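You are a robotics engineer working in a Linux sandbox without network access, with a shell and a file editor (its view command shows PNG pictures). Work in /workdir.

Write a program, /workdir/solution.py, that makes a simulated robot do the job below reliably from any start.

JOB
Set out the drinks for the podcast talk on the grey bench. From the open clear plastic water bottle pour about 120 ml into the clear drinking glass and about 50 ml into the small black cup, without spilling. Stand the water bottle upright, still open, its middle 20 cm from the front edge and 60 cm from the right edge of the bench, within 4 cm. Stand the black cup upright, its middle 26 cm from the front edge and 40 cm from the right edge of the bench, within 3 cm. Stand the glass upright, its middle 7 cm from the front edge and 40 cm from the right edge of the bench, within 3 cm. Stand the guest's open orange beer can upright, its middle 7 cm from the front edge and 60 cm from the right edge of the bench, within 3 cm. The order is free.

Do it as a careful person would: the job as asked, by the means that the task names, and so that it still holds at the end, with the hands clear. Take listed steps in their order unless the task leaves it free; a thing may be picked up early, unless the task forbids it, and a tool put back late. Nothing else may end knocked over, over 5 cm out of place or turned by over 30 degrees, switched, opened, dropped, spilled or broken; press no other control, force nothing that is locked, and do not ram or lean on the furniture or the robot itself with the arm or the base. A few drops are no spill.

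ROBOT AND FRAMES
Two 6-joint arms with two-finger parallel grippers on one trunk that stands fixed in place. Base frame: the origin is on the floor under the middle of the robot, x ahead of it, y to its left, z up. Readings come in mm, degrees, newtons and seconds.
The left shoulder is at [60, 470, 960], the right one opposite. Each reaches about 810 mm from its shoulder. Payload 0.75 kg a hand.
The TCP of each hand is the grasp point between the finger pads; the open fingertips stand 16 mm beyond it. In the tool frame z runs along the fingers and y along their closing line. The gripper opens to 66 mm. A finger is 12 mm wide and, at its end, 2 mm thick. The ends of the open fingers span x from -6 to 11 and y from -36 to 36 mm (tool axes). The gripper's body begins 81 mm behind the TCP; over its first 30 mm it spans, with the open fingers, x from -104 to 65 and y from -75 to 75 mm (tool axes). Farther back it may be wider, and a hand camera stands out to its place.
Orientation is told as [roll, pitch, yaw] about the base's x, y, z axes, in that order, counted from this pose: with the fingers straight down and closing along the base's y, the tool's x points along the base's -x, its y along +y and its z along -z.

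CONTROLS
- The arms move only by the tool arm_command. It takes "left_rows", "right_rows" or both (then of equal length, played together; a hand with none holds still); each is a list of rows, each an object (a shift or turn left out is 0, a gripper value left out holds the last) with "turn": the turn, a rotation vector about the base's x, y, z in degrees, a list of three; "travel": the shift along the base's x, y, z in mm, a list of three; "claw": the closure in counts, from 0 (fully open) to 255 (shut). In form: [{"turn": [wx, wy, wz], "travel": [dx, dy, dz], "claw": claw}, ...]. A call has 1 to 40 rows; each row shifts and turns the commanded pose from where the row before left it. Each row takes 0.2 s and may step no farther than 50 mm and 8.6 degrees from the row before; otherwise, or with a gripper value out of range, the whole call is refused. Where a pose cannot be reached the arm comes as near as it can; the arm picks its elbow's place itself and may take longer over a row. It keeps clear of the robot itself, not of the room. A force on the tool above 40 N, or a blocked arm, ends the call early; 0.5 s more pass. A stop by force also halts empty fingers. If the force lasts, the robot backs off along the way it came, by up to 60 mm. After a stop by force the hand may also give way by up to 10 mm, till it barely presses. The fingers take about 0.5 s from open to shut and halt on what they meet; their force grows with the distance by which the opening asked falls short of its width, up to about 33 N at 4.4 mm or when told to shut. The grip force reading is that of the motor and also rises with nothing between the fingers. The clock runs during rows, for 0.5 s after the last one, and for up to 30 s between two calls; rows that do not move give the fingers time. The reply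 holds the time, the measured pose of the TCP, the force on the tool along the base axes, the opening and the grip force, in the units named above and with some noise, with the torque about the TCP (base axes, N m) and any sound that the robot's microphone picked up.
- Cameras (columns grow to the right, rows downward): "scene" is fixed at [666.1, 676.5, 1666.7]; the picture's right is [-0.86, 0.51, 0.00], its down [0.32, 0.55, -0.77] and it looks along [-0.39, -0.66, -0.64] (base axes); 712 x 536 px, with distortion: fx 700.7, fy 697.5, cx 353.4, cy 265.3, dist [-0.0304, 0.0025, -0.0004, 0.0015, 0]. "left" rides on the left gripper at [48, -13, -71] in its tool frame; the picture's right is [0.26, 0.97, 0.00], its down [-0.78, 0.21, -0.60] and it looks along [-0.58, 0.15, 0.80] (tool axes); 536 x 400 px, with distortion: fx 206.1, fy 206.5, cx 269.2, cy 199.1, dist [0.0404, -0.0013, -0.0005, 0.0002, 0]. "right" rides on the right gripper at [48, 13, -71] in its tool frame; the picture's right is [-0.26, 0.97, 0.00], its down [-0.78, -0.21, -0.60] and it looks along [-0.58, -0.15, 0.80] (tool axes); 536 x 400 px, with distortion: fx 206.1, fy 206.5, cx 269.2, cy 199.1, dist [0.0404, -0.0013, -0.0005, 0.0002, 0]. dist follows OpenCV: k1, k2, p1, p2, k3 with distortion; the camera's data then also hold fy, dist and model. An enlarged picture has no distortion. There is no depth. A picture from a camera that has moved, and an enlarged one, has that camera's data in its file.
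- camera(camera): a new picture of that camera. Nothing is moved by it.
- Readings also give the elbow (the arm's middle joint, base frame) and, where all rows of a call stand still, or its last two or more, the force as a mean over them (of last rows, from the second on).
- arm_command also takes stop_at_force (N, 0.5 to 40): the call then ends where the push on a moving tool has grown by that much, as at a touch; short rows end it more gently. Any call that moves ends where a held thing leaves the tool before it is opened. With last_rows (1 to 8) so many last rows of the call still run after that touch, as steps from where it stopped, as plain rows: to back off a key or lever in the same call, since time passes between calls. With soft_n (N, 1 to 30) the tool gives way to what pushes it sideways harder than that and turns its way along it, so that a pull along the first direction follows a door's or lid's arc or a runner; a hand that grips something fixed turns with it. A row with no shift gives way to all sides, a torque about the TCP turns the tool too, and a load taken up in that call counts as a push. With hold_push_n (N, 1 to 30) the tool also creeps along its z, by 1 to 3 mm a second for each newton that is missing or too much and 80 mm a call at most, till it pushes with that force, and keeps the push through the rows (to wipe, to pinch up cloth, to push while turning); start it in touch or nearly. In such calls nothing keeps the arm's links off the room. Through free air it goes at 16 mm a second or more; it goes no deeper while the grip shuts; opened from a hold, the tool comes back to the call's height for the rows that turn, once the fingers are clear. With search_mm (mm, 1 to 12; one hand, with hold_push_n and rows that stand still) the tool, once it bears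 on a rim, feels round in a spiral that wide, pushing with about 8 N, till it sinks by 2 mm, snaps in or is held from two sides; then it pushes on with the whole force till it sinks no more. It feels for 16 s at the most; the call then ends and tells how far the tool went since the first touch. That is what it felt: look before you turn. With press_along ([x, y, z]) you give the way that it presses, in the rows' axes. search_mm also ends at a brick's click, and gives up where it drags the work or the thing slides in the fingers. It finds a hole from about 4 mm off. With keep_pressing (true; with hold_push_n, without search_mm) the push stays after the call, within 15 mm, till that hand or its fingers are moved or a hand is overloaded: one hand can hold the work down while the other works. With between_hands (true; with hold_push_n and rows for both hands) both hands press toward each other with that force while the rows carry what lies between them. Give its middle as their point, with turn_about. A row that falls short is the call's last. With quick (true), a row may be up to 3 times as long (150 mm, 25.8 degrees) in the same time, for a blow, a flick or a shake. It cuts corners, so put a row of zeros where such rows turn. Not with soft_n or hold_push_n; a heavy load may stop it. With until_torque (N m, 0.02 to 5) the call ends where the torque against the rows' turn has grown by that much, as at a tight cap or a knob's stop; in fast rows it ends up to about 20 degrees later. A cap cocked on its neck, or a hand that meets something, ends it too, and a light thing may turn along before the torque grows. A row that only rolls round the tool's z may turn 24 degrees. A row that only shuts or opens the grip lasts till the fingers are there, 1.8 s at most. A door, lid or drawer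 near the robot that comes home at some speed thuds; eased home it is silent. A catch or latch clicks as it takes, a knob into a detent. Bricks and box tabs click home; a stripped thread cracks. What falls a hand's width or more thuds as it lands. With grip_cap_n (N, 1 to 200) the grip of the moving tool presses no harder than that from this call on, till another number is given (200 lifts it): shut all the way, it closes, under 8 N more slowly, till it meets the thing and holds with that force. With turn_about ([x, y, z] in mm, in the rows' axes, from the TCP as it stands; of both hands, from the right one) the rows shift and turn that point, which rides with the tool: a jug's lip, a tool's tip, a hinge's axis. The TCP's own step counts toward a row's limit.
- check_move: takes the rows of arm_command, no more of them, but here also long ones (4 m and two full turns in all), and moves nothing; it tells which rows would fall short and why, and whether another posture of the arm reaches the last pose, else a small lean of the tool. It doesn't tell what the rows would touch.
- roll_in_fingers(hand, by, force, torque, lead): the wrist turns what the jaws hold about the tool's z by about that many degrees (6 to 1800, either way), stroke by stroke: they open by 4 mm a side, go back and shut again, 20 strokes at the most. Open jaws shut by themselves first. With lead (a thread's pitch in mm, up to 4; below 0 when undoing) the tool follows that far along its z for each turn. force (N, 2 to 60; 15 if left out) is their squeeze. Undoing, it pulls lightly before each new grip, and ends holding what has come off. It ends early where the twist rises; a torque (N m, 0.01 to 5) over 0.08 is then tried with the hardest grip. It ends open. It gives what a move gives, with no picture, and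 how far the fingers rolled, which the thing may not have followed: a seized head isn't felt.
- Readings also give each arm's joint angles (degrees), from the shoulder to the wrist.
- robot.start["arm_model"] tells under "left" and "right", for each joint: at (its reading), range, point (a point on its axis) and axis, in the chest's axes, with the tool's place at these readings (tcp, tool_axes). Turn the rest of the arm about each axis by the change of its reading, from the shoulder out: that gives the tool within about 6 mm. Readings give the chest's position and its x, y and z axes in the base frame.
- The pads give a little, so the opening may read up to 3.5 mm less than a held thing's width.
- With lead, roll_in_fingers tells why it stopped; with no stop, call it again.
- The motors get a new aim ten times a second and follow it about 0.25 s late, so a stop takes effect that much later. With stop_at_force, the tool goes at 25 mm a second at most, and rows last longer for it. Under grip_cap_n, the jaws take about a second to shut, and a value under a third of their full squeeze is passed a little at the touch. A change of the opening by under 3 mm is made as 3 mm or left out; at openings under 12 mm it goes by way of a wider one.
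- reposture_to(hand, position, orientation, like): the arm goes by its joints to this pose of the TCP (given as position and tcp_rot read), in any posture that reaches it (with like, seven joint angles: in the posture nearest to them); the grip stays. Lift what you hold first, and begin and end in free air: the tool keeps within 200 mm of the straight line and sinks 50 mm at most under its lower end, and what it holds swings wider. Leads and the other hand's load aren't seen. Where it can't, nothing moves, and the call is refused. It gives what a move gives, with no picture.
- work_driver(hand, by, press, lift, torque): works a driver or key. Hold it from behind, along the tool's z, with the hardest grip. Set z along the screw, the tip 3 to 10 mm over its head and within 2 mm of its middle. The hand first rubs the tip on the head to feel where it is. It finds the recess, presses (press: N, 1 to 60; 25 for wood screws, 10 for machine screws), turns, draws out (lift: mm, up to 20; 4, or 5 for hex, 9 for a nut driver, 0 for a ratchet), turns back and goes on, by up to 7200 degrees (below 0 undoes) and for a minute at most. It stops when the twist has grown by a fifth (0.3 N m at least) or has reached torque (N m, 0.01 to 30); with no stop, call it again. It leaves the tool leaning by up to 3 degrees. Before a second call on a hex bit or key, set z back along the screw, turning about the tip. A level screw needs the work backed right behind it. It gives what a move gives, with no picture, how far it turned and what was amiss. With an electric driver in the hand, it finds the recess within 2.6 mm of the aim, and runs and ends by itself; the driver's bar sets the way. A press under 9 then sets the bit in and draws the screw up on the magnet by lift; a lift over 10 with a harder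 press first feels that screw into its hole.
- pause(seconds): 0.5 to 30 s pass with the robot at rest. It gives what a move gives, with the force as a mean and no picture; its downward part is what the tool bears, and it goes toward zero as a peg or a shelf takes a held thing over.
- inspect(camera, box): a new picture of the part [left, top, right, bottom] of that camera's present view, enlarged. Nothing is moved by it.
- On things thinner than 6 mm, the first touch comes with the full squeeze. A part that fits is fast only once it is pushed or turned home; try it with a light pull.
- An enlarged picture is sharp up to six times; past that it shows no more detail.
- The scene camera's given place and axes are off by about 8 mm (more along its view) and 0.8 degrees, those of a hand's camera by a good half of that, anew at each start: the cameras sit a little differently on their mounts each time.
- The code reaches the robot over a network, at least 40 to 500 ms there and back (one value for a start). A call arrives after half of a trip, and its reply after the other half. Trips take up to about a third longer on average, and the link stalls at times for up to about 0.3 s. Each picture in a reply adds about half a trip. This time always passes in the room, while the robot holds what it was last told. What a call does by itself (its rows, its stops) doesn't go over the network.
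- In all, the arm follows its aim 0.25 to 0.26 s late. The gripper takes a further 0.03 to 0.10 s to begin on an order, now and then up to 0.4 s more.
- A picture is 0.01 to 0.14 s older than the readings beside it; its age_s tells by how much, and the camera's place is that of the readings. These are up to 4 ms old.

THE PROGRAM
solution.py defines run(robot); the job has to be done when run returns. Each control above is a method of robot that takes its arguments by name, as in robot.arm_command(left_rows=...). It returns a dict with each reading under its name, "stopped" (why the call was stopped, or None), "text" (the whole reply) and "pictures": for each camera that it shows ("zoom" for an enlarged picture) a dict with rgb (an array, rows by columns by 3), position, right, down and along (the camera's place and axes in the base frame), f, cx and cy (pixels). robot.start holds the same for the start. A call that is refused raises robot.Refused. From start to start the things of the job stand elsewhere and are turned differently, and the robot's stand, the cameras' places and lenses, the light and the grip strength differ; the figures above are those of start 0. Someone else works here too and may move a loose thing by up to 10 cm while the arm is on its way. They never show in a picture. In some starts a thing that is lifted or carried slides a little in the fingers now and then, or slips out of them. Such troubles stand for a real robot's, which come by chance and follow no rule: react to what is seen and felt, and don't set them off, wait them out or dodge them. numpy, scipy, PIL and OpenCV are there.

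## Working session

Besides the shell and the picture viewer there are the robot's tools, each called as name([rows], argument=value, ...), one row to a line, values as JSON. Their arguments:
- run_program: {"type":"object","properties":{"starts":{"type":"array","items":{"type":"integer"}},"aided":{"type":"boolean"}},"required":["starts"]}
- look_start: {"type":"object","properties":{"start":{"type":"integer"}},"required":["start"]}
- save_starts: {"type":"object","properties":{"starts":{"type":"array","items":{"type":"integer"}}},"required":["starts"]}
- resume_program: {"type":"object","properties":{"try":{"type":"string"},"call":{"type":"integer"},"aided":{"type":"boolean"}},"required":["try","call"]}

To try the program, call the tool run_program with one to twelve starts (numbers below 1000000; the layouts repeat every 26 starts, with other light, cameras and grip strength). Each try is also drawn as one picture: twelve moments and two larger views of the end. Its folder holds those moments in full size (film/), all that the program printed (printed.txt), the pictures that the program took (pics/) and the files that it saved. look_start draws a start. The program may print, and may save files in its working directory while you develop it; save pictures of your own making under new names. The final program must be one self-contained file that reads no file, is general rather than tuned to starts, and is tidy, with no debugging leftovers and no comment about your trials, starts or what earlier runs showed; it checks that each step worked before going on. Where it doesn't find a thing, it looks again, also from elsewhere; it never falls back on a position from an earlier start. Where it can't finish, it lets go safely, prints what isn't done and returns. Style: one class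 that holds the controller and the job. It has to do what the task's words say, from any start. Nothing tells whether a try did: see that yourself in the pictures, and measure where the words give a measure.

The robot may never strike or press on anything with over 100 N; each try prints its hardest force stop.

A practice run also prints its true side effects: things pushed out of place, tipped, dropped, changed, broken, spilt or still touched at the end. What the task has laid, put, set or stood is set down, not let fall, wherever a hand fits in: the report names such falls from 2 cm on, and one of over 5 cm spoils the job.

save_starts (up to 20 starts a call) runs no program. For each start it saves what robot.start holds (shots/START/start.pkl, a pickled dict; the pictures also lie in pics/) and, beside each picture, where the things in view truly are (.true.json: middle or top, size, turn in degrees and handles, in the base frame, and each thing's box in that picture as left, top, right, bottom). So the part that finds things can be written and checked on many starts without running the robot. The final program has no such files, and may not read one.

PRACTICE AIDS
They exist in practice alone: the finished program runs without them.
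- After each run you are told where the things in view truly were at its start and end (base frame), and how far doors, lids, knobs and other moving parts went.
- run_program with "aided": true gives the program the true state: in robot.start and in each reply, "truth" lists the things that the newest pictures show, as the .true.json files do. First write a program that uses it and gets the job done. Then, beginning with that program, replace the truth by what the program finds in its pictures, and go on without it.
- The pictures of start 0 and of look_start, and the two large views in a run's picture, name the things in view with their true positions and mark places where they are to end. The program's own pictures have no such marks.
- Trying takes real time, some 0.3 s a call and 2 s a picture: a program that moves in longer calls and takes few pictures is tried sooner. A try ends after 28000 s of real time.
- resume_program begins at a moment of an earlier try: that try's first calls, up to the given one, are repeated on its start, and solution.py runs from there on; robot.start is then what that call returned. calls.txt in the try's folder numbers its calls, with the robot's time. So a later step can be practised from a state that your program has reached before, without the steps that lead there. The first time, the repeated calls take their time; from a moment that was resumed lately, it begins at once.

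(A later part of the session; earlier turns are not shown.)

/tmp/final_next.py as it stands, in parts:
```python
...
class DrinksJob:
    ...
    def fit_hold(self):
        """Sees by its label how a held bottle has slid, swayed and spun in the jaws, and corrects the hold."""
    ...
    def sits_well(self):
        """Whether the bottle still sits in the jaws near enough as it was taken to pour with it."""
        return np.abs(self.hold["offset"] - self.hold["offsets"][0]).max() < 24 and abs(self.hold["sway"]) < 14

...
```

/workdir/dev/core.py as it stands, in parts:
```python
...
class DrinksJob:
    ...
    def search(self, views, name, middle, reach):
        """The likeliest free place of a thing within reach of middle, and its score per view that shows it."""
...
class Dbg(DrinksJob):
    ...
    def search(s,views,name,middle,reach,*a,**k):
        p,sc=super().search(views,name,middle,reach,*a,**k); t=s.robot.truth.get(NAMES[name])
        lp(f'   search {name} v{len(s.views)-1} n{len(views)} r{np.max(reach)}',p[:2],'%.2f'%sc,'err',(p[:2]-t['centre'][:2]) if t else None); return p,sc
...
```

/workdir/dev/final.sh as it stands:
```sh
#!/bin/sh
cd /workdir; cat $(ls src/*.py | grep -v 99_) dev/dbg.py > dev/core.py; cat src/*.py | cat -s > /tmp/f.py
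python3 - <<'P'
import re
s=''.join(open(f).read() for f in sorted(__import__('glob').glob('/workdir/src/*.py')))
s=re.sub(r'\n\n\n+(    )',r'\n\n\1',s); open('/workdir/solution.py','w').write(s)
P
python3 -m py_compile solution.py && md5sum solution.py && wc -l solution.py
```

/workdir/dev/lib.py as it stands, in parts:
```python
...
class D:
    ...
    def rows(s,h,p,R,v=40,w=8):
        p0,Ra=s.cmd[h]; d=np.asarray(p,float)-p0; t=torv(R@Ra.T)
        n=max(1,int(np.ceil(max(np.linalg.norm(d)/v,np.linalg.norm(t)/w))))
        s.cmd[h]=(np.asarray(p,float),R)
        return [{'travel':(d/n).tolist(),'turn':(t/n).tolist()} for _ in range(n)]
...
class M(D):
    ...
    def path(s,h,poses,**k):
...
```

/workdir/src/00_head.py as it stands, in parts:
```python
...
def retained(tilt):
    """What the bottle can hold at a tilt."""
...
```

run_program(starts=[6126,6119,6070])

```text
start 6126: the program ran to its end; ended at 805 s after 520 calls; force stops 0; side effects: none; picture: runs/061_start6126/film.png
truly, at the start (base frame, mm): water bottle middle [470.0, -68.0, 1021.0], turned 26.0 degrees; glass middle [425.0, -218.0, 961.0], turned 97.0 degrees; mixing cup middle [302.0, -139.0, 940.0], turned 29.0 degrees; open beer can middle [306.0, 174.0, 972.0], turned 1.0 degrees; green spray bottle trigger middle [628.0, 474.0, 1105.0], turned to -0.0 degrees (shut 0.0, open 20.0); green spray bottle middle [598.0, 463.0, 1032.0], turned -160.0 degrees; hair dryer middle [617.0, 268.0, 942.0], turned -90.0 degrees; cutting comb middle [615.0, 600.0, 917.0], turned 0.0 degrees; desk microphone middle [600.0, 745.0, 1022.0], turned -90.0 degrees; neck brush middle [700.0, 525.0, 980.0], turned -90.0 degrees; face towel middle [471.0, -476.0, 918.0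], its own corners [[316.0, -317.0, 918.0], [313.0, -620.0, 921.0], [617.0, -628.0, 918.0], [619.0, -326.0, 918.0]], 100% lying open; hair dryer switch middle [612.0, 227.0, 968.0], slid to 0.0 (shut 0.0, open 12.0)
truly, at the end (base frame, mm): water bottle middle [443.0, -52.0, 1021.0], turned 26.0 degrees; glass middle [315.0, -255.0, 961.0], turned 118.0 degrees; mixing cup middle [500.0, -251.0, 940.0], turned 9.0 degrees; open beer can middle [306.0, 174.0, 972.0], turned 1.0 degrees; lid middle [500.0, 80.0, 921.0], turned -90.0 degrees; face towel middle [471.0, -476.0, 918.0], its own corners [[316.0, -317.0, 918.0], [313.0, -620.0, 921.0], [617.0, -628.0, 918.0], [619.0, -326.0, 918.0]], 100% lying open
truly, parts that move: green spray bottle trigger turns from 0 (shut) to 20 (open) degrees: -0 at the start, -0 to -0 on the way, -0 at the end; hair dryer switch slides from 0 (shut) to 12 (open) mm: 0 at the start, 0 to 0 on the way, 0 at the end; towel warmer door turns from 0 (shut) to 88 (open) degrees: -0 at the start, -0 to -0 on the way, -0 at the end; stock cabinet top drawer slides from 0 (shut) to 430 (open) mm: 0 at the start, 0 to 0 on the way, 0 at the end; towel warmer power key slides from 0 (shut) to 2 (open) mm: -0 at the start, -0 to -0 on the way, -0 at the end; UV steriliser power key slides from 0 (shut) to 2 (open) mm: -0 at the start, -0 to -0 on the way, -0 at the end; UV steriliser door turns from 0 (shut) to 88 (open) degrees: -0 at the start, -0 to -0 on the way, -0 at the end; stock cabinet second drawer slides from 0 (shut) to 430 (open) mm: 0 at the start, 0 to 0 on the way, 0 at the end
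{'glass': np.float64(130.58246611773728), 'cup': np.float64(78.457066049281)}

start 6119: the program ran to its end; ended at 789 s after 533 calls; force stops 0; side effects: none; picture: runs/061_start6119/film.png
truly, at the start (base frame, mm): water bottle middle [612.0, -137.0, 1021.0], turned 57.0 degrees; glass middle [634.0, -268.0, 961.0], turned -17.0 degrees; mixing cup middle [510.0, -250.0, 940.0], turned -112.0 degrees; open beer can middle [469.0, 116.0, 972.0], turned -70.0 degrees
truly, at the end (base frame, mm): water bottle middle [591.0, -103.0, 1021.0], turned 59.0 degrees; glass middle [464.0, -307.0, 961.0], turned -9.0 degrees; mixing cup middle [649.0, -308.0, 940.0], turned -72.0 degrees; open beer can middle [469.0, 116.0, 972.0], turned -70.0 degrees
truly, parts that move: towel warmer door turns from 0 (shut) to 88 (open) degrees: -0 at the start, -0 to -0 on the way, -0 at the end; UV steriliser door turns from 0 (shut) to 88 (open) degrees: -0 at the start, -0 to -0 on the way, -0 at the end; hair dryer switch slides from 0 (shut) to 12 (open) mm: 0 at the start, 0 to 0 on the way, 0 at the end; green spray bottle trigger turns from 0 (shut) to 20 (open) degrees: -0 at the start, -0 to -0 on the way, -0 at the end; stock cabinet top drawer slides from 0 (shut) to 430 (open) mm: 0 at the start, 0 to 0 on the way, 0 at the end; UV steriliser power key slides from 0 (shut) to 2 (open) mm: -0 at the start, -0 to -0 on the way, -0 at the end; stock cabinet second drawer slides from 0 (shut) to 430 (open) mm: 0 at the start, 0 to 0 on the way, 0 at the end; towel warmer power key slides from 0 (shut) to 2 (open) mm: -0 at the start, -0 to -0 on the way, -0 at the end
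{'glass': np.float64(117.43858598068402), 'cup': np.float64(78.7794850661208)}

start 6070: the program ran to its end; ended at 931 s after 515 calls; force stops 0; side effects: none; picture: runs/061_start6070/film.png
truly, at the start (base frame, mm): water bottle middle [520.0, -55.0, 1021.0], turned -52.0 degrees; glass middle [617.0, -293.0, 961.0], turned 73.0 degrees; mixing cup middle [469.0, -305.0, 940.0], turned -103.0 degrees; open beer can middle [351.0, 59.0, 972.0], turned -178.0 degrees; green spray bottle trigger middle [678.0, 424.0, 1105.0], turned to -0.0 degrees (shut 0.0, open 20.0); green spray bottle middle [648.0, 413.0, 1032.0], turned -160.0 degrees; foam windscreen middle [650.0, 695.0, 1126.0], turned -90.0 degrees; face towel middle [521.0, -526.0, 918.0], its own corners [[366.0, -367.0, 918.0], [363.0, -670.0, 921.0], [667.0, -678.0, 918.0], [669.0, -376.0, 918.0]], 100% lying open; cutting comb middle [665.0, 550.0, 917.0], turned 0.0 degrees; desk microphone middle [650.0, 695.0, 1022.0], turned -90.0 degrees
truly, at the end (base frame, mm): water bottle middle [493.0, -98.0, 1021.0], turned -24.0 degrees; glass middle [361.0, -297.0, 961.0], turned 78.0 degrees; mixing cup middle [550.0, -303.0, 940.0], turned -138.0 degrees; open beer can middle [351.0, 59.0, 972.0], turned -178.0 degrees; face towel middle [521.0, -526.0, 918.0], its own corners [[366.0, -367.0, 918.0], [363.0, -670.0, 921.0], [667.0, -678.0, 918.0], [669.0, -376.0, 918.0]], 100% lying open
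truly, parts that move: green spray bottle trigger turns from 0 (shut) to 20 (open) degrees: -0 at the start, -0 to -0 on the way, -0 at the end; towel warmer door turns from 0 (shut) to 88 (open) degrees: -0 at the start, -0 to -0 on the way, -0 at the end; stock cabinet top drawer slides from 0 (shut) to 430 (open) mm: 0 at the start, 0 to 0 on the way, 0 at the end; UV steriliser door turns from 0 (shut) to 88 (open) degrees: -0 at the start, -0 to -0 on the way, -0 at the end; UV steriliser power key slides from 0 (shut) to 2 (open) mm: -0 at the start, -0 to -0 on the way, -0 at the end; hair dryer switch slides from 0 (shut) to 12 (open) mm: 0 at the start, 0 to 0 on the way, 0 at the end; stock cabinet second drawer slides from 0 (shut) to 430 (open) mm: 0 at the start, 0 to 0 on the way, 0 at the end; towel warmer power key slides from 0 (shut) to 2 (open) mm: -0 at the start, -0 to -0 on the way, -0 at the end
{'glass': np.float64(146.6203775610309), 'cup': np.float64(80.3933055348544)}
```

```bash
cd /workdir && cp /tmp/final_next.py solution.py; for f in runs/061*; do echo $f; grep '^SIP' $f/log.txt | cut -c5-; done
```

```text
runs/061_start6070
glass dwell 1.5 sip 28 aim 66.90 t0 67.02 tilt 66.90 head 47.6 R 459.6 gain 0.0 total 0.0 sway -1.0
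glass dwell 1.5 sip 28 aim 75.23 t0 75.27 tilt 75.37 head 48.8 R 410.8 gain 0.0 total 0.0 sway -0.9
glass dwell 1.5 sip 28 aim 79.01 t0 79.10 tilt 79.10 head 49.2 R 361.7 gain 0.0 total 0.0 sway -1.1
glass dwell 1.5 sip 28 aim 81.55 t0 81.64 tilt 81.74 head 51.6 R 310.1 gain 39.2 total 39.2 sway -0.9
glass dwell 1.5 sip 4 aim 80.74 t0 80.87 tilt 80.87 head 9.3 R 328.2 gain 0.0 total 39.2 sway -0.9
glass dwell 1.5 sip 4 aim 81.19 t0 81.28 tilt 81.38 head 10.5 R 317.7 gain 6.4 total 45.5 sway -1.1
glass dwell 1.5 sip 4 aim 81.48 t0 81.94 tilt 81.96 head 16.7 R 305.4 gain 8.1 total 53.7 sway -1.0
glass dwell 1.5 sip 4 aim 82.01 t0 82.14 tilt 82.14 head 9.4 R 301.7 gain 8.2 total 61.8 sway -0.8
glass dwell 1.5 sip 4 aim 82.18 t0 81.88 tilt 81.98 head 2.4 R 305.0 gain 0.9 total 62.7 sway -0.8
glass dwell 1.5 sip 4 aim 82.27 t0 82.32 tilt 82.29 head 7.4 R 298.3 gain 0.4 total 63.1 sway -0.8
glass dwell 1.5 sip 4 aim 82.59 t0 82.60 tilt 82.68 head 8.6 R 290.0 gain 3.5 total 66.6 sway -0.9
glass dwell 1.5 sip 4 aim 82.87 t0 83.14 tilt 83.12 head 12.1 R 280.3 gain 9.6 total 76.2 sway -0.8
glass dwell 1.5 sip 4 aim 83.12 t0 82.70 tilt 82.79 head -0.5 R 287.5 gain 0.9 total 77.0 sway -0.8
glass dwell 1.5 sip 4 aim 83.07 t0 83.03 tilt 83.03 head 5.8 R 282.2 gain -0.4 total 76.6 sway -0.7
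glass dwell 0.0 sip 4 aim 83.34 t0 83.14 tilt 83.14 head 2.3 R 279.9 gain 0.4 total 77.0 sway -0.9
glass dwell 0.0 sip 4 aim 83.43 t0 83.80 tilt 83.80 head 15.1 R 265.1 gain 5.3 total 82.3 sway -0.9
glass dwell 0.0 sip 4 aim 83.94 t0 83.85 tilt 83.85 head 4.7 R 264.1 gain 3.1 total 85.4 sway -0.9
glass dwell 0.0 sip 4 aim 84.06 t0 83.89 tilt 83.89 head 3.1 R 263.1 gain 4.4 total 89.8 sway -1.0
glass dwell 0.0 sip 4 aim 84.06 t0 84.31 tilt 84.31 head 12.4 R 253.8 gain 3.1 total 92.9 sway -0.9
glass dwell 0.0 sip 4 aim 84.51 t0 84.55 tilt 84.55 head 7.5 R 248.4 gain 4.4 total 97.3 sway -1.1
glass dwell 0.0 sip 4 aim 84.71 t0 84.57 tilt 84.57 head 3.6 R 247.9 gain 3.6 total 100.9 sway -0.7
glass dwell 0.0 sip 4 aim 84.76 t0 84.89 tilt 84.89 head 9.7 R 240.6 gain 4.5 total 105.3 sway -0.9
glass dwell 0.0 sip 4 aim 85.06 t0 85.21 tilt 85.21 head 10.3 R 233.5 gain 5.8 total 111.1 sway -1.6
glass dwell 0.0 sip 4 aim 85.33 t0 85.25 tilt 85.25 head 5.0 R 232.5 gain 5.4 total 116.5 sway -1.7
glass dwell 0.0 sip 4 aim 85.39 t0 85.60 tilt 85.60 head 11.5 R 224.8 gain 5.9 total 122.4 sway -1.7
glass dwell 0.0 sip 4 aim 85.71 t0 85.81 tilt 85.81 head 9.0 R 219.9 gain 5.0 total 127.4 sway -1.7
glass dwell 0.0 sip 4 aim 85.96 t0 85.94 tilt 85.94 head 6.3 R 217.1 gain 3.6 total 131.0 sway -2.0
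glass dwell 0.0 sip 4 aim 86.13 t0 86.19 tilt 86.19 head 8.3 R 211.3 gain 3.7 total 134.7 sway -1.5
glass dwell 0.0 sip 4 aim 86.38 t0 86.57 tilt 86.57 head 11.2 R 202.7 gain 6.9 total 141.6 sway -1.8
glass dwell 0.0 sip 4 aim 86.66 t0 86.87 tilt 86.87 head 11.4 R 196.0 gain 5.1 total 146.6 sway -1.8
cup dwell 1.5 sip 20 aim 86.89 t0 87.45 tilt 87.47 head 47.2 R 182.4 gain 9.8 total 9.8 sway -5.2
cup dwell 1.5 sip 20 aim 88.70 t0 89.05 tilt 89.05 head 41.7 R 147.6 gain 26.7 total 36.5 sway -5.3
cup dwell 0.0 sip 4 aim 88.51 t0 88.19 tilt 88.19 head -0.2 R 166.6 gain 0.3 total 36.9 sway -5.2
cup dwell 0.0 sip 4 aim 88.49 t0 88.40 tilt 88.40 head 4.8 R 162.0 gain 0.0 total 36.9 sway -4.8
cup dwell 0.0 sip 4 aim 88.71 t0 88.80 tilt 88.80 head 8.9 R 153.0 gain 0.0 total 36.9 sway -4.1
cup dwell 0.0 sip 4 aim 89.12 t0 88.93 tilt 88.93 head 2.7 R 150.4 gain 1.5 total 38.4 sway -4.8
cup dwell 0.0 sip 4 aim 89.19 t0 89.43 tilt 89.43 head 12.0 R 139.5 gain 4.0 total 42.3 sway -5.2
cup dwell 0.0 sip 4 aim 89.62 t0 89.61 tilt 89.61 head 6.6 R 135.6 gain 4.0 total 46.3 sway -5.1
cup dwell 0.0 sip 4 aim 89.80 t0 89.81 tilt 89.81 head 7.0 R 131.4 gain 3.7 total 50.0 sway -5.0
cup dwell 0.0 sip 4 aim 90.01 t0 89.94 tilt 89.94 head 5.5 R 128.6 gain 4.0 total 54.1 sway -4.9
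cup dwell 0.0 sip 4 aim 90.13 t0 90.13 tilt 90.13 head 6.8 R 124.6 gain 3.1 total 57.2 sway -4.8
cup dwell 0.0 sip 4 aim 90.36 t0 90.49 tilt 90.49 head 9.6 R 117.2 gain 4.1 total 61.3 sway -3.3
cup dwell 0.0 sip 4 aim 90.68 t0 90.89 tilt 90.89 head 11.2 R 108.8 gain 10.1 total 71.4 sway -2.8
cup dwell 0.0 sip 4 aim 90.88 t0 90.98 tilt 90.98 head 8.8 R 107.1 gain 3.8 total 75.2 sway -2.8
cup dwell 0.0 sip 4 aim 91.19 t0 91.65 tilt 91.65 head 16.0 R 93.8 gain 5.2 total 80.4 sway -2.7
runs/061_start6119
glass dwell 1.5 sip 28 aim 66.90 t0 67.26 tilt 67.24 head 48.7 R 458.5 gain 0.0 total 0.0 sway -0.6
glass dwell 1.5 sip 28 aim 75.35 t0 75.35 tilt 75.35 head 47.4 R 411.0 gain 0.0 total 0.0 sway -0.4
glass dwell 1.5 sip 28 aim 79.00 t0 78.54 tilt 78.64 head 41.6 R 369.4 gain 0.0 total 0.0 sway -0.4
glass dwell 1.5 sip 28 aim 81.18 t0 81.41 tilt 81.41 head 52.3 R 317.1 gain 0.0 total 0.0 sway -0.7
glass dwell 1.5 sip 28 aim 83.60 t0 83.52 tilt 83.72 head 50.0 R 267.1 gain 18.6 total 18.6 sway 0.8
glass dwell 1.5 sip 4 aim 83.43 t0 83.88 tilt 83.88 head 16.6 R 263.5 gain 9.2 total 27.8 sway 1.0
glass dwell 1.5 sip 4 aim 83.89 t0 84.07 tilt 84.06 head 10.5 R 259.5 gain 5.0 total 32.8 sway 1.2
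glass dwell 1.5 sip 4 aim 84.20 t0 84.12 tilt 84.11 head 4.8 R 258.2 gain 1.3 total 34.1 sway 1.1
glass dwell 1.5 sip 4 aim 84.37 t0 84.42 tilt 84.42 head 7.8 R 251.3 gain 16.1 total 50.2 sway -1.2
glass dwell 1.5 sip 4 aim 84.22 t0 84.31 tilt 84.31 head 8.9 R 253.8 gain 0.0 total 50.2 sway 1.3
glass dwell 1.5 sip 4 aim 84.61 t0 84.43 tilt 84.44 head 2.8 R 251.0 gain 0.0 total 50.2 sway 0.9
glass dwell 1.5 sip 4 aim 84.74 t0 84.75 tilt 84.84 head 9.2 R 241.8 gain 0.4 total 50.7 sway 1.1
glass dwell 1.5 sip 4 aim 85.13 t0 84.84 tilt 84.84 head 0.2 R 241.9 gain 11.6 total 62.3 sway -1.1
glass dwell 1.5 sip 4 aim 84.78 t0 84.97 tilt 84.97 head 11.1 R 238.9 gain 2.2 total 64.4 sway -0.5
glass dwell 1.5 sip 4 aim 85.21 t0 85.03 tilt 85.03 head 2.7 R 237.6 gain 0.0 total 64.4 sway 0.5
glass dwell 0.0 sip 4 aim 85.33 t0 85.65 tilt 85.65 head 14.1 R 223.5 gain 0.4 total 64.9 sway 1.2
glass dwell 0.0 sip 4 aim 85.94 t0 85.92 tilt 85.92 head 6.4 R 217.4 gain 6.1 total 70.9 sway -0.9
glass dwell 0.0 sip 4 aim 86.03 t0 86.42 tilt 86.42 head 15.6 R 206.1 gain 6.1 total 77.0 sway -1.1
glass dwell 0.0 sip 4 aim 86.54 t0 86.45 tilt 86.45 head 4.8 R 205.6 gain 5.7 total 82.7 sway -1.1
glass dwell 0.0 sip 4 aim 86.57 t0 86.29 tilt 86.29 head 0.4 R 209.2 gain 3.5 total 86.2 sway -1.0
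glass dwell 0.0 sip 4 aim 86.48 t0 86.29 tilt 86.29 head 2.7 R 209.0 gain 1.3 total 87.6 sway -0.8
glass dwell 0.0 sip 4 aim 86.55 t0 86.25 tilt 86.25 head -0.1 R 210.0 gain 0.0 total 87.6 sway 0.9
glass dwell 0.0 sip 4 aim 86.55 t0 86.70 tilt 86.70 head 10.3 R 199.7 gain 4.4 total 92.0 sway -1.2
glass dwell 0.0 sip 4 aim 86.87 t0 86.93 tilt 86.93 head 8.3 R 194.5 gain 2.7 total 94.6 sway -0.6
glass dwell 0.0 sip 4 aim 87.16 t0 86.89 tilt 86.89 head 0.9 R 195.5 gain 3.5 total 98.2 sway -1.0
glass dwell 0.0 sip 4 aim 87.09 t0 87.46 tilt 87.46 head 15.3 R 182.7 gain 3.1 total 101.3 sway -1.0
glass dwell 0.0 sip 4 aim 87.67 t0 87.89 tilt 87.89 head 11.7 R 173.2 gain 5.8 total 107.1 sway -1.0
glass dwell 0.0 sip 4 aim 88.01 t0 87.69 tilt 87.69 head -0.3 R 177.6 gain 3.1 total 110.2 sway -0.7
glass dwell 0.0 sip 4 aim 87.90 t0 87.71 tilt 87.71 head 2.5 R 177.3 gain 2.2 total 112.5 sway -0.7
glass dwell 0.0 sip 4 aim 87.94 t0 87.73 tilt 87.73 head 2.2 R 176.7 gain 1.8 total 114.3 sway -0.8
glass dwell 0.0 sip 4 aim 87.98 t0 88.01 tilt 88.01 head 7.3 R 170.6 gain 3.2 total 117.4 sway -0.7
cup dwell 1.5 sip 20 aim 88.09 t0 87.91 tilt 88.00 head 32.2 R 170.7 gain 0.0 total 0.0 sway -0.4
cup dwell 1.5 sip 20 aim 89.57 t0 89.86 tilt 89.86 head 40.4 R 130.2 gain 31.1 total 31.1 sway -0.6
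cup dwell 0.0 sip 4 aim 89.17 t0 89.04 tilt 89.04 head 4.1 R 147.9 gain 0.3 total 31.4 sway -0.3
cup dwell 0.0 sip 4 aim 89.35 t0 89.29 tilt 89.29 head 5.6 R 142.5 gain 0.9 total 32.3 sway -0.4
cup dwell 0.0 sip 4 aim 89.58 t0 89.73 tilt 89.73 head 10.0 R 133.1 gain 1.5 total 33.8 sway -0.4
cup dwell 0.0 sip 4 aim 90.00 t0 89.66 tilt 89.66 head -0.4 R 134.5 gain 2.1 total 35.9 sway -0.4
cup dwell 0.0 sip 4 aim 89.91 t0 89.92 tilt 89.92 head 7.1 R 128.9 gain 3.0 total 39.0 sway -0.7
cup dwell 0.0 sip 4 aim 90.15 t0 90.37 tilt 90.37 head 11.4 R 119.7 gain 3.7 total 42.6 sway -0.6
cup dwell 0.0 sip 4 aim 90.58 t0 90.45 tilt 90.45 head 4.4 R 117.9 gain 4.0 total 46.6 sway -0.6
cup dwell 0.0 sip 4 aim 90.65 t0 91.19 tilt 91.19 head 17.8 R 102.9 gain 4.3 total 51.0 sway -0.5
cup dwell 0.0 sip 4 aim 91.39 t0 91.12 tilt 91.12 head 1.7 R 104.2 gain 4.0 total 55.0 sway -0.3
cup dwell 0.0 sip 4 aim 91.33 t0 91.33 tilt 91.33 head 7.0 R 100.1 gain 4.1 total 59.1 sway -0.3
cup dwell 0.0 sip 4 aim 91.54 t0 91.39 tilt 91.39 head 4.1 R 98.8 gain 3.1 total 62.2 sway -0.4
cup dwell 0.0 sip 4 aim 91.63 t0 91.70 tilt 91.70 head 8.1 R 92.8 gain 4.4 total 66.6 sway -0.5
cup dwell 0.0 sip 4 aim 91.89 t0 92.03 tilt 92.03 head 9.4 R 86.5 gain 6.0 total 72.7 sway -0.6
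cup dwell 0.0 sip 4 aim 92.18 t0 91.93 tilt 91.93 head 2.4 R 88.4 gain 2.6 total 75.2 sway -0.6
cup dwell 0.0 sip 4 aim 92.21 t0 92.37 tilt 92.37 head 10.1 R 80.1 gain 3.5 total 78.8 sway -0.6
runs/061_start6126
glass dwell 1.5 sip 28 aim 66.90 t0 66.71 tilt 66.71 head 47.0 R 460.2 gain 0.0 total 0.0 sway -0.6
glass dwell 1.5 sip 28 aim 75.17 t0 75.27 tilt 75.25 head 48.3 R 411.9 gain 0.0 total 0.0 sway -1.2
glass dwell 1.5 sip 28 aim 78.94 t0 78.81 tilt 78.81 head 45.3 R 366.6 gain 0.0 total 0.0 sway -1.2
glass dwell 1.5 sip 28 aim 81.31 t0 81.74 tilt 81.73 head 56.4 R 310.2 gain 0.0 total 0.0 sway -1.0
glass dwell 1.5 sip 28 aim 83.91 t0 84.27 tilt 84.27 head 55.6 R 254.6 gain 5.8 total 5.8 sway -0.8
glass dwell 1.5 sip 28 aim 86.20 t0 86.10 tilt 86.10 head 45.3 R 213.3 gain 33.0 total 38.7 sway -0.8
glass dwell 1.5 sip 4 aim 85.38 t0 85.59 tilt 85.59 head 11.5 R 224.9 gain 6.4 total 45.1 sway -1.1
glass dwell 1.5 sip 4 aim 85.70 t0 85.63 tilt 85.63 head 5.3 R 224.0 gain 1.7 total 46.8 sway -1.2
glass dwell 1.5 sip 4 aim 85.88 t0 85.55 tilt 85.55 head -0.6 R 225.8 gain 0.9 total 47.7 sway -1.1
glass dwell 1.5 sip 4 aim 85.83 t0 85.89 tilt 85.87 head 7.8 R 218.5 gain 3.0 total 50.7 sway -1.2
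glass dwell 1.5 sip 4 aim 86.08 t0 86.14 tilt 86.14 head 8.1 R 212.5 gain 3.4 total 54.1 sway -1.2
glass dwell 1.5 sip 4 aim 86.33 t0 86.55 tilt 86.43 head 9.0 R 205.8 gain 8.2 total 62.3 sway -1.1
glass dwell 1.5 sip 4 aim 86.48 t0 86.47 tilt 86.45 head 6.2 R 205.4 gain 0.0 total 62.3 sway -1.1
glass dwell 1.5 sip 4 aim 86.76 t0 86.44 tilt 86.54 head 1.9 R 203.5 gain 0.4 total 62.7 sway -1.1
glass dwell 1.5 sip 4 aim 86.83 t0 86.98 tilt 87.20 head 15.2 R 188.6 gain 10.8 total 73.5 sway -1.0
glass dwell 1.5 sip 4 aim 87.16 t0 87.09 tilt 87.18 head 7.3 R 188.9 gain 2.6 total 76.2 sway -1.1
glass dwell 0.0 sip 4 aim 87.41 t0 87.23 tilt 87.23 head 2.9 R 187.8 gain 0.4 total 76.6 sway -1.1
glass dwell 0.0 sip 4 aim 87.52 t0 87.80 tilt 87.80 head 13.0 R 175.2 gain 3.1 total 79.7 sway -1.2
glass dwell 0.0 sip 4 aim 88.01 t0 87.89 tilt 87.89 head 4.1 R 173.2 gain 3.5 total 83.2 sway -1.0
glass dwell 0.0 sip 4 aim 88.09 t0 88.14 tilt 88.14 head 8.0 R 167.6 gain 3.5 total 86.7 sway -1.0
glass dwell 0.0 sip 4 aim 88.34 t0 88.21 tilt 88.21 head 4.0 R 166.1 gain 2.6 total 89.3 sway -1.1
glass dwell 0.0 sip 4 aim 88.44 t0 88.60 tilt 88.60 head 10.5 R 157.4 gain 5.3 total 94.6 sway -1.0
glass dwell 0.0 sip 4 aim 88.75 t0 88.80 tilt 88.80 head 8.0 R 153.2 gain 4.0 total 98.6 sway -1.0
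glass dwell 0.0 sip 4 aim 88.98 t0 88.92 tilt 88.92 head 5.5 R 150.5 gain 2.7 total 101.3 sway -1.0
glass dwell 0.0 sip 4 aim 89.15 t0 89.25 tilt 89.25 head 8.9 R 143.4 gain 4.0 total 105.3 sway -1.1
glass dwell 0.0 sip 4 aim 89.44 t0 89.47 tilt 89.47 head 7.7 R 138.6 gain 4.0 total 109.3 sway -1.1
glass dwell 0.0 sip 4 aim 89.66 t0 89.58 tilt 89.58 head 5.2 R 136.3 gain 4.0 total 113.4 sway -0.9
glass dwell 0.0 sip 4 aim 89.77 t0 89.64 tilt 89.64 head 4.0 R 135.1 gain 2.7 total 116.1 sway -1.0
glass dwell 0.0 sip 4 aim 89.87 t0 89.91 tilt 89.91 head 7.8 R 129.1 gain 3.6 total 119.7 sway -0.9
glass dwell 0.0 sip 4 aim 90.12 t0 90.08 tilt 90.08 head 5.9 R 125.7 gain 3.6 total 123.3 sway -1.0
glass dwell 0.0 sip 4 aim 90.28 t0 90.25 tilt 90.25 head 6.2 R 122.1 gain 2.7 total 126.0 sway -0.9
glass dwell 0.0 sip 4 aim 90.49 t0 90.86 tilt 90.86 head 14.6 R 109.5 gain 4.5 total 130.6 sway -0.5
cup dwell 1.5 sip 20 aim 90.91 t0 90.60 tilt 90.51 head 25.9 R 116.7 gain 0.0 total 0.0 sway 1.6
cup dwell 1.5 sip 20 aim 92.25 t0 92.46 tilt 92.38 head 37.0 R 79.7 gain 24.5 total 24.5 sway 1.6
cup dwell 0.0 sip 4 aim 91.84 t0 91.65 tilt 91.65 head 3.1 R 93.8 gain 0.0 total 24.5 sway 1.7
cup dwell 0.0 sip 4 aim 92.00 t0 92.12 tilt 92.12 head 9.0 R 84.8 gain 0.9 total 25.4 sway 1.7
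cup dwell 0.0 sip 4 aim 92.49 t0 92.82 tilt 92.82 head 12.7 R 72.7 gain 2.7 total 28.1 sway 1.7
cup dwell 0.0 sip 4 aim 93.16 t0 93.20 tilt 93.20 head 7.5 R 67.2 gain 10.3 total 38.4 sway -0.4
cup dwell 0.0 sip 4 aim 93.18 t0 92.80 tilt 92.80 head 1.4 R 72.9 gain 4.9 total 43.3 sway -0.4
cup dwell 0.0 sip 4 aim 93.04 t0 93.06 tilt 93.06 head 7.1 R 69.2 gain 3.4 total 46.6 sway -0.3
cup dwell 0.0 sip 4 aim 93.38 t0 93.58 tilt 93.58 head 9.8 R 61.7 gain 5.9 total 52.5 sway -0.3
cup dwell 0.0 sip 4 aim 93.79 t0 93.69 tilt 93.69 head 5.5 R 60.3 gain 3.1 total 55.6 sway -0.3
cup dwell 0.0 sip 4 aim 94.03 t0 94.02 tilt 94.02 head 6.7 R 55.8 gain 4.7 total 60.3 sway -0.2
cup dwell 0.0 sip 4 aim 94.31 t0 94.64 tilt 94.64 head 11.1 R 48.0 gain 5.4 total 65.7 sway -0.1
cup dwell 0.0 sip 4 aim 94.90 t0 94.84 tilt 94.84 head 6.1 R 45.6 gain 4.8 total 70.4 sway -0.2
cup dwell 0.0 sip 4 aim 95.15 t0 95.05 tilt 95.05 head 5.8 R 43.1 gain 5.1 total 75.6 sway -0.2
cup dwell 0.0 sip 4 aim 95.37 t0 95.09 tilt 95.09 head 4.0 R 42.7 gain 2.9 total 78.5 sway -0.2
```

```bash
cd /workdir; python3 - <<'E'
import glob,re,numpy as np
np.set_printoptions(suppress=True,precision=1,linewidth=200)
for f in sorted(glob.glob('runs/061*/log.txt')):
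    print(f); rows=[]
    for l in open(f):
        if l.startswith('POUR'): rows.append([np.nan]*4)
        if l.startswith('   fit'):
            o=re.search(r'off \[(.*?)\] lean \[(.*?)\]',l); rows.append([*map(float,o[1].split()),-float(o[2].split()[1])])
    print(np.array(rows).T)
E
grep -n "def dose" -A36 src/*.py | head -5; ls src
```

```text
runs/061_start6070/log.txt
[[ 1.3  2.1  nan  3.7  4.4  4.   4.3  4.4  3.8  4.2  4.3  4.4  4.6  4.4  4.7  4.2  4.6  4.3  4.   4.2  4.4  4.1  4.2  3.8  4.2  2.8  2.8  2.3  2.9  2.7  3.   2.4  2.7  8.   7.3  nan  7.9  8.   8.
   7.8  8.   7.8  7.9  7.7  8.2  7.5  7.8  8.2  8.1  7.8  8.1  7.9 12.2]
 [-1.  -0.7  nan -0.7  0.2 -0.1 -0.5 -0.3 -0.3 -0.4 -0.5 -0.2 -0.5 -0.7 -0.8 -0.5 -0.6 -0.9 -0.2 -0.2 -0.4 -0.6 -0.3  0.1 -0.1  0.3  0.5  0.4  0.5  1.1  1.1  1.   1.1 -0.8 -0.4  nan -0.   0.4  0.8
   0.4  0.3  0.6  0.8  0.5  0.4  0.8  0.6  0.3  0.5  0.5  0.5 -0.6 -0.4]
 [85.8 86.4  nan 88.5 88.2 88.7 89.  89.  88.6 89.1 89.1 89.3 89.3 88.9 89.2 89.  89.  88.8 88.8 89.  89.1 89.1 89.1 89.2 88.9 87.9 87.9 87.9 87.7 87.3 87.7 87.7 87.4 89.8 89.4  nan 89.2 88.9 89.6
  89.8 90.3 89.9 89.2 89.2 89.2 89.8 90.1 89.  89.9 90.  89.9 90.2 95.2]
 [-0.2 -1.4  nan -1.  -0.9 -1.1 -0.9 -0.9 -1.1 -1.  -0.8 -0.8 -0.8 -0.9 -0.8 -0.8 -0.7 -0.9 -0.9 -0.9 -1.  -0.9 -1.1 -0.7 -0.9 -1.6 -1.7 -1.7 -1.7 -2.  -1.5 -1.8 -1.8 -4.1 -4.2  nan -5.2 -5.3 -5.2
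  -4.8 -4.1 -4.8 -5.2 -5.1 -5.  -4.9 -4.8 -3.3 -2.8 -2.8 -2.7 -0.5 -2.6]]
runs/061_start6119/log.txt
[[ 2.2  3.3  nan  2.4  2.3  2.2  2.1  0.8  1.   1.2  0.9  2.1  1.5  0.7  0.7  2.1  2.   2.8  1.2  2.   2.2  2.1  2.1  2.   0.8  1.8  2.   2.5  2.2  1.8  2.4  2.2  2.   2.9  3.6  2.3  nan  2.5  2.6
   2.3  2.7  2.1  2.2  2.1  2.2  2.4  2.5  2.3  3.1  2.1  2.   1.8  2.2  2.1  2.3  2. ]
 [ 0.5 -0.4  nan  0.6  1.1  1.1  1.9  2.   2.1  1.6  1.6  1.5  1.5  1.6  1.8  1.2  1.2  0.7  1.5  1.2  1.3  1.5  1.6  1.7  1.9  2.   1.2  1.1  1.7  1.4  1.2  1.2  1.   0.8 -0.3  0.4  nan  1.   0.8
   0.4  1.   1.2  1.1  1.3  1.3  1.   0.6  0.8  0.6  1.   1.1  1.2  1.2  1.3  0.7  0.8]
 [85.8 85.8  nan 85.9 85.9 85.9 85.8 86.6 86.5 86.5 86.6 85.4 86.7 86.5 86.5 85.6 85.8 86.8 86.7 85.6 85.5 85.5 85.4 85.5 86.  85.4 85.9 85.6 85.6 85.6 86.2 86.  85.7 85.9 85.9 85.8  nan 86.1 86.3
  86.2 86.  86.2 86.1 86.  86.2 86.  86.  86.  86.2 86.  85.6 85.9 85.8 85.9 85.3 85.3]
 [ 0.5 -0.6  nan -0.6 -0.4 -0.4 -0.7  0.8  1.   1.2  1.1 -1.2  1.3  0.9  1.1 -1.1 -0.5  0.5  1.2 -0.9 -1.1 -1.1 -1.  -0.8  0.9 -1.2 -0.6 -1.  -1.  -1.  -0.7 -0.7 -0.8 -0.7 -0.7 -0.6  nan -0.4 -0.6
  -0.3 -0.4 -0.4 -0.4 -0.7 -0.6 -0.6 -0.5 -0.3 -0.3 -0.4 -0.5 -0.6 -0.6 -0.6 -0.8 -0.2]]
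runs/061_start6126/log.txt
[[-1.6 -1.4  nan -1.4 -1.2 -1.3 -1.4 -1.5 -1.5 -1.6 -1.5 -1.3 -1.2 -1.6 -1.5 -1.4 -1.3 -1.3 -1.3 -1.5 -1.6 -1.2 -1.3 -1.  -1.3 -1.  -1.  -1.4 -1.  -1.2 -0.9 -0.7 -1.2 -0.7 -1.  -0.7 -1.2  nan -1.6
  -1.8 -1.7 -1.5 -1.4 -0.6 -0.7 -0.8 -0.6 -0.4 -0.6 -0.5 -0.5 -0.8 -0.6 -1.3 -0.5]
 [-0.1 -0.6  nan  0.3  1.8  1.6  1.2  1.2  1.4  1.6  1.5  1.5  1.4  1.5  1.4  1.4  1.6  1.4  1.3  1.3  1.5  1.2  1.3  1.5  1.3  1.5  1.4  1.9  1.3  1.4  1.5  1.3  0.9  1.2  1.3  0.2  0.6  nan  1.1
   0.8  0.9  0.8  0.7  0.9  0.8  0.8  0.8  0.6  1.   0.6  0.6  1.1  0.9  0.2  0.2]
 [83.3 84.   nan 84.1 83.6 84.  83.8 83.8 84.1 83.7 83.9 84.  83.9 83.8 84.  83.8 83.9 83.8 83.8 83.8 83.7 83.8 84.2 84.  83.8 83.7 84.  83.7 83.9 84.  84.  83.9 83.9 84.  84.1 83.4 83.4  nan 84.9
  84.9 84.7 84.9 85.3 83.7 84.1 83.7 84.  83.9 84.1 84.  84.  84.  84.2 83.  83.3]
 [ 0.3 -0.5  nan -0.6 -1.2 -1.2 -1.  -0.8 -0.8 -1.1 -1.2 -1.1 -1.2 -1.2 -1.1 -1.1 -1.1 -1.  -1.1 -1.1 -1.2 -1.  -1.  -1.1 -1.  -1.  -1.  -1.1 -1.1 -0.9 -1.  -0.9 -1.  -0.9 -0.5 -0.5  0.2  nan  1.6
   1.6  1.7  1.7  1.7 -0.4 -0.4 -0.3 -0.3 -0.3 -0.2 -0.1 -0.2 -0.2 -0.2 -0.3 -0. ]]
src/70_pour.py:95:    def dose(self, name, stance):
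src/70_pour.py-96-        """Pours sip by sip, tipping the bottle back after each, until a vessel has its drink.
src/70_pour.py-97-
src/70_pour.py-98-        brink is what the bottle retains at the tilt where it begins to drip. Since the water
src/70_pour.py-99-        is slow to run out, a sip needs more tilt than its volume alone would ask for.
00_head.py
10_motion.py
20_cam.py
30_calib.py
40_find.py
50_plan.py
60_carry.py
70_pour.py
80_job.py
99_run.py
```

```bash
cd /workdir && for f in runs/0[345]*/log.txt; do grep ' tip cup' $f | awk -v f=$f '{for(i=1;i<=NF;i++) if($i=="->"){t=$(i+1)}; for(i=1;i<=NF;i++) if($i=="R"){r=$(i+1)}; if(t>m){m=t;R=r}} END{if(m) print m,R,f}'; done | sort -rn | head -8; python3 - <<'E'
import sys; sys.path.insert(0,'/tmp'); import final_next as S
print([(t,round(S.retained(t))) for t in range(90,104)])
E
sed -n 78,135p src/70_pour.py; grep -n '"short"' -B4 -A2 src/00_head.py
```

```text
93.2 68 runs/043_start151/log.txt
92.4 80 runs/048_start3045/log.txt
92.3 82 runs/042_start150/log.txt
91.9 90 runs/036_start53/log.txt
91.9 89 runs/046_start2010/log.txt
91.7 92 runs/043_start152/log.txt
91.4 99 runs/046_start2003/log.txt
91.4 98 runs/044_start1015/log.txt
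[(90, 127), (91, 107), (92, 87), (93, 70), (94, 56), (95, 44), (96, 33), (97, 25), (98, 20), (99, 15), (100, 12), (101, 9), (102, 7), (103, 5)]
        had, readings = self.poured[name], []
        for _ in range(5):
            self.state = self.robot.pause(seconds=1.5)
            view, place = self.watch("left", name, 25)
            if place is None:
                return None
            heights, steps = self.water_edge(view, name, place)
            contents = np.array([content(name, height) for height in heights])
            steps = (steps - background) * (contents > had - 15) * (contents < had + 90)
            if steps.max() > WATER[name]["step"]:
                readings.append(contents[steps.argmax()])
            elif had < 10 and not readings:
                return had
            if len(readings) > 1 and abs(readings[-1] - readings[-2]) < 3:
                return np.mean(readings[-2:])
        return np.median(readings) if readings else had + sip

    def dose(self, name, stance):
        """Pours sip by sip, tipping the bottle back after each, until a vessel has its drink.

        brink is what the bottle retains at the tilt where it begins to drip. Since the water
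        is slow to run out, a sip needs more tilt than its volume alone would ask for.
        """
        tilts = np.arange(55.0, 103.0)
        retention = np.array([retained(tilt) for tilt in tilts])
        for tilt in (0, np.interp(-90 - self.brink, -retention, tilts)):
            if not self.tip_to(name, stance, tilt):
                return
            view, place = self.watch("left", name, 25)
            if place is None:
                return
            across = unit(np.cross(UP, place - view["place"]))
            self.at[name] = self.at[name] + across * (across @ (place - self.at[name]))
        background = self.water_edge(view, name, place)[1].clip(0, None) * (self.poured[name] == 0)
        self.brink += 30
        while name in self.unserved():
            self.fit_hold()
            if not self.sits_well():
                return
            if self.brink < retention[-1] + 5:
                raise RuntimeError("the bottle is empty")
            sip = np.clip(0.6 * (DRINKS[name] - self.poured[name]), 4, WATER[name]["sip"])
            if not self.tip_to(name, stance, np.interp(1.7 * sip - self.brink, -retention, tilts)):
                return
            self.state = self.robot.pause(seconds=1.5)
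            tilt = self.tilt(stance)
            if not self.tip_to(name, stance, tilt - 3.5):
                return
            poured = self.gauge(name, background, sip)
            if poured is None:
                return
            self.brink = retained(tilt) + 0.7 * max(poured - self.poured[name], 0)
            self.poured[name] = poured

    def pour(self, name):
        """Takes the held bottle to a vessel, pours, and rights it again. False if that was cut short."""
        hold = self.hold
        ways = [(self.tipped(name, stance, 0)[0] - UP * LIFT, stance) for stance in self.stances(hold, name)[:8]]
82-         "bottle": ([2, 10, 135, 150, 170, 190, 212.5], [26, 30.7, 30.7, 26.2, 18.2, 11.8, 10.8])}
83-# How water shows against a vessel's far wall: the weights of log red, green and blue, the least
84-# step in that tint, and the angles from above at which it is best seen; the largest sip that the
85-# vessel takes, and the shortfall that isn't worth another one.
86:WATER = {"glass": {"tint": (-1, 0, 1), "step": 0.014, "elevations": (20, 16, 24), "sip": 28, "short": 5},
87:         "cup": {"tint": (0.4, 0.3, 0.3), "step": 0.2, "elevations": (42, 39, 36), "sip": 20, "short": 4}}
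88-
89-# Postures from which the hand cameras look the bench over; they turn every wrist joint both ways.
```

```bash
cd /workdir && python3 - <<'E'
p='src/70_pour.py'; s=open(p).read()
old='''    def dose(self, name, stance):
        """Pours sip by sip, tipping the bottle back after each, until a vessel has its drink.

        brink is what the bottle retains at the tilt where it begins to drip. Since the water
        is slow to run out, a sip needs more tilt than its volume alone would ask for.
        """
'''
new='''    def check_hold(self):
        """Fits the hold anew between two sips, and tells whether the bottle still sits well.

        A slightly smaller sway is left out: it may be the fit's scatter, and making up for it would overfill.
        """
        before = self.hold
        self.fit_hold()
        if 0 < before["sway"] - self.hold["sway"] < 3 and np.abs(self.hold["offset"] - before["offset"]).max() < 4:
            self.hold = before
        return self.sits_well()

    def dose(self, name, stance):
        """Pours sip by sip, tipping the bottle back after each, until a vessel has its drink.

        brink is what the bottle retains at the tilt where it begins to drip. Since the water
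        is slow to run out, a sip needs more tilt than its volume alone would ask for. The last,
        small sips are tipped back at once, so that a tilt that is a little off hardly tells.
        """
'''
assert old in s; s=s.replace(old,new)
old='''            self.fit_hold()
            if not self.sits_well():
                return
            if self.brink <'''
new='''            if not self.check_hold():
                return
            if self.brink <'''
assert old in s; s=s.replace(old,new)
old='''            self.state = self.robot.pause(seconds=1.5)
            tilt = self.tilt(stance)
'''
new='''            if sip > 9:
                self.state = self.robot.pause(seconds=1.5)
            tilt = self.tilt(stance)
'''
assert old in s; s=s.replace(old,new)
s=s.replace("self.brink += 30","self.brink += 35")
open(p,'w').write(s)
p='src/00_head.py'; s=open(p).read()
s=s.replace('"sip": 28, "short": 5}','"sip": 28, "short": 3}').replace('"sip": 20, "short": 4}','"sip": 20, "short": 2.5}')
open(p,'w').write(s)
E
cp /tmp/final_next.py /tmp/final_25cfe92c.py; sh dev/final.sh; cp solution.py /tmp/final_next.py; diff /tmp/final_25cfe92c.py solution.py; awk 'length>120' solution.py | wc -l
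```

```text
5b9bb6c5ab995efd7589e320df908446  solution.py
1335 solution.py
86,87c86,87
< WATER = {"glass": {"tint": (-1, 0, 1), "step": 0.014, "elevations": (20, 16, 24), "sip": 28, "short": 5},
<          "cup": {"tint": (0.4, 0.3, 0.3), "step": 0.2, "elevations": (42, 39, 36), "sip": 20, "short": 4}}
---
> WATER = {"glass": {"tint": (-1, 0, 1), "step": 0.014, "elevations": (20, 16, 24), "sip": 28, "short": 3},
>          "cup": {"tint": (0.4, 0.3, 0.3), "step": 0.2, "elevations": (42, 39, 36), "sip": 20, "short": 2.5}}
1189a1190,1200
>     def check_hold(self):
>         """Fits the hold anew between two sips, and tells whether the bottle still sits well.
> 
>         A slightly smaller sway is left out: it may be the fit's scatter, and making up for it would overfill.
>         """
>         before = self.hold
>         self.fit_hold()
>         if 0 < before["sway"] - self.hold["sway"] < 3 and np.abs(self.hold["offset"] - before["offset"]).max() < 4:
>             self.hold = before
>         return self.sits_well()
> 
1194c1205,1206
<         is slow to run out, a sip needs more tilt than its volume alone would ask for.
---
>         is slow to run out, a sip needs more tilt than its volume alone would ask for. The last,
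>         small sips are tipped back at once, so that a tilt that is a little off hardly tells.
1207c1219
<         self.brink += 30
---
>         self.brink += 35
1209,1210c1221
<             self.fit_hold()
<             if not self.sits_well():
---
>             if not self.check_hold():
1217c1228,1229
<             self.state = self.robot.pause(seconds=1.5)
---
>             if sip > 9:
>                 self.state = self.robot.pause(seconds=1.5)
0
```

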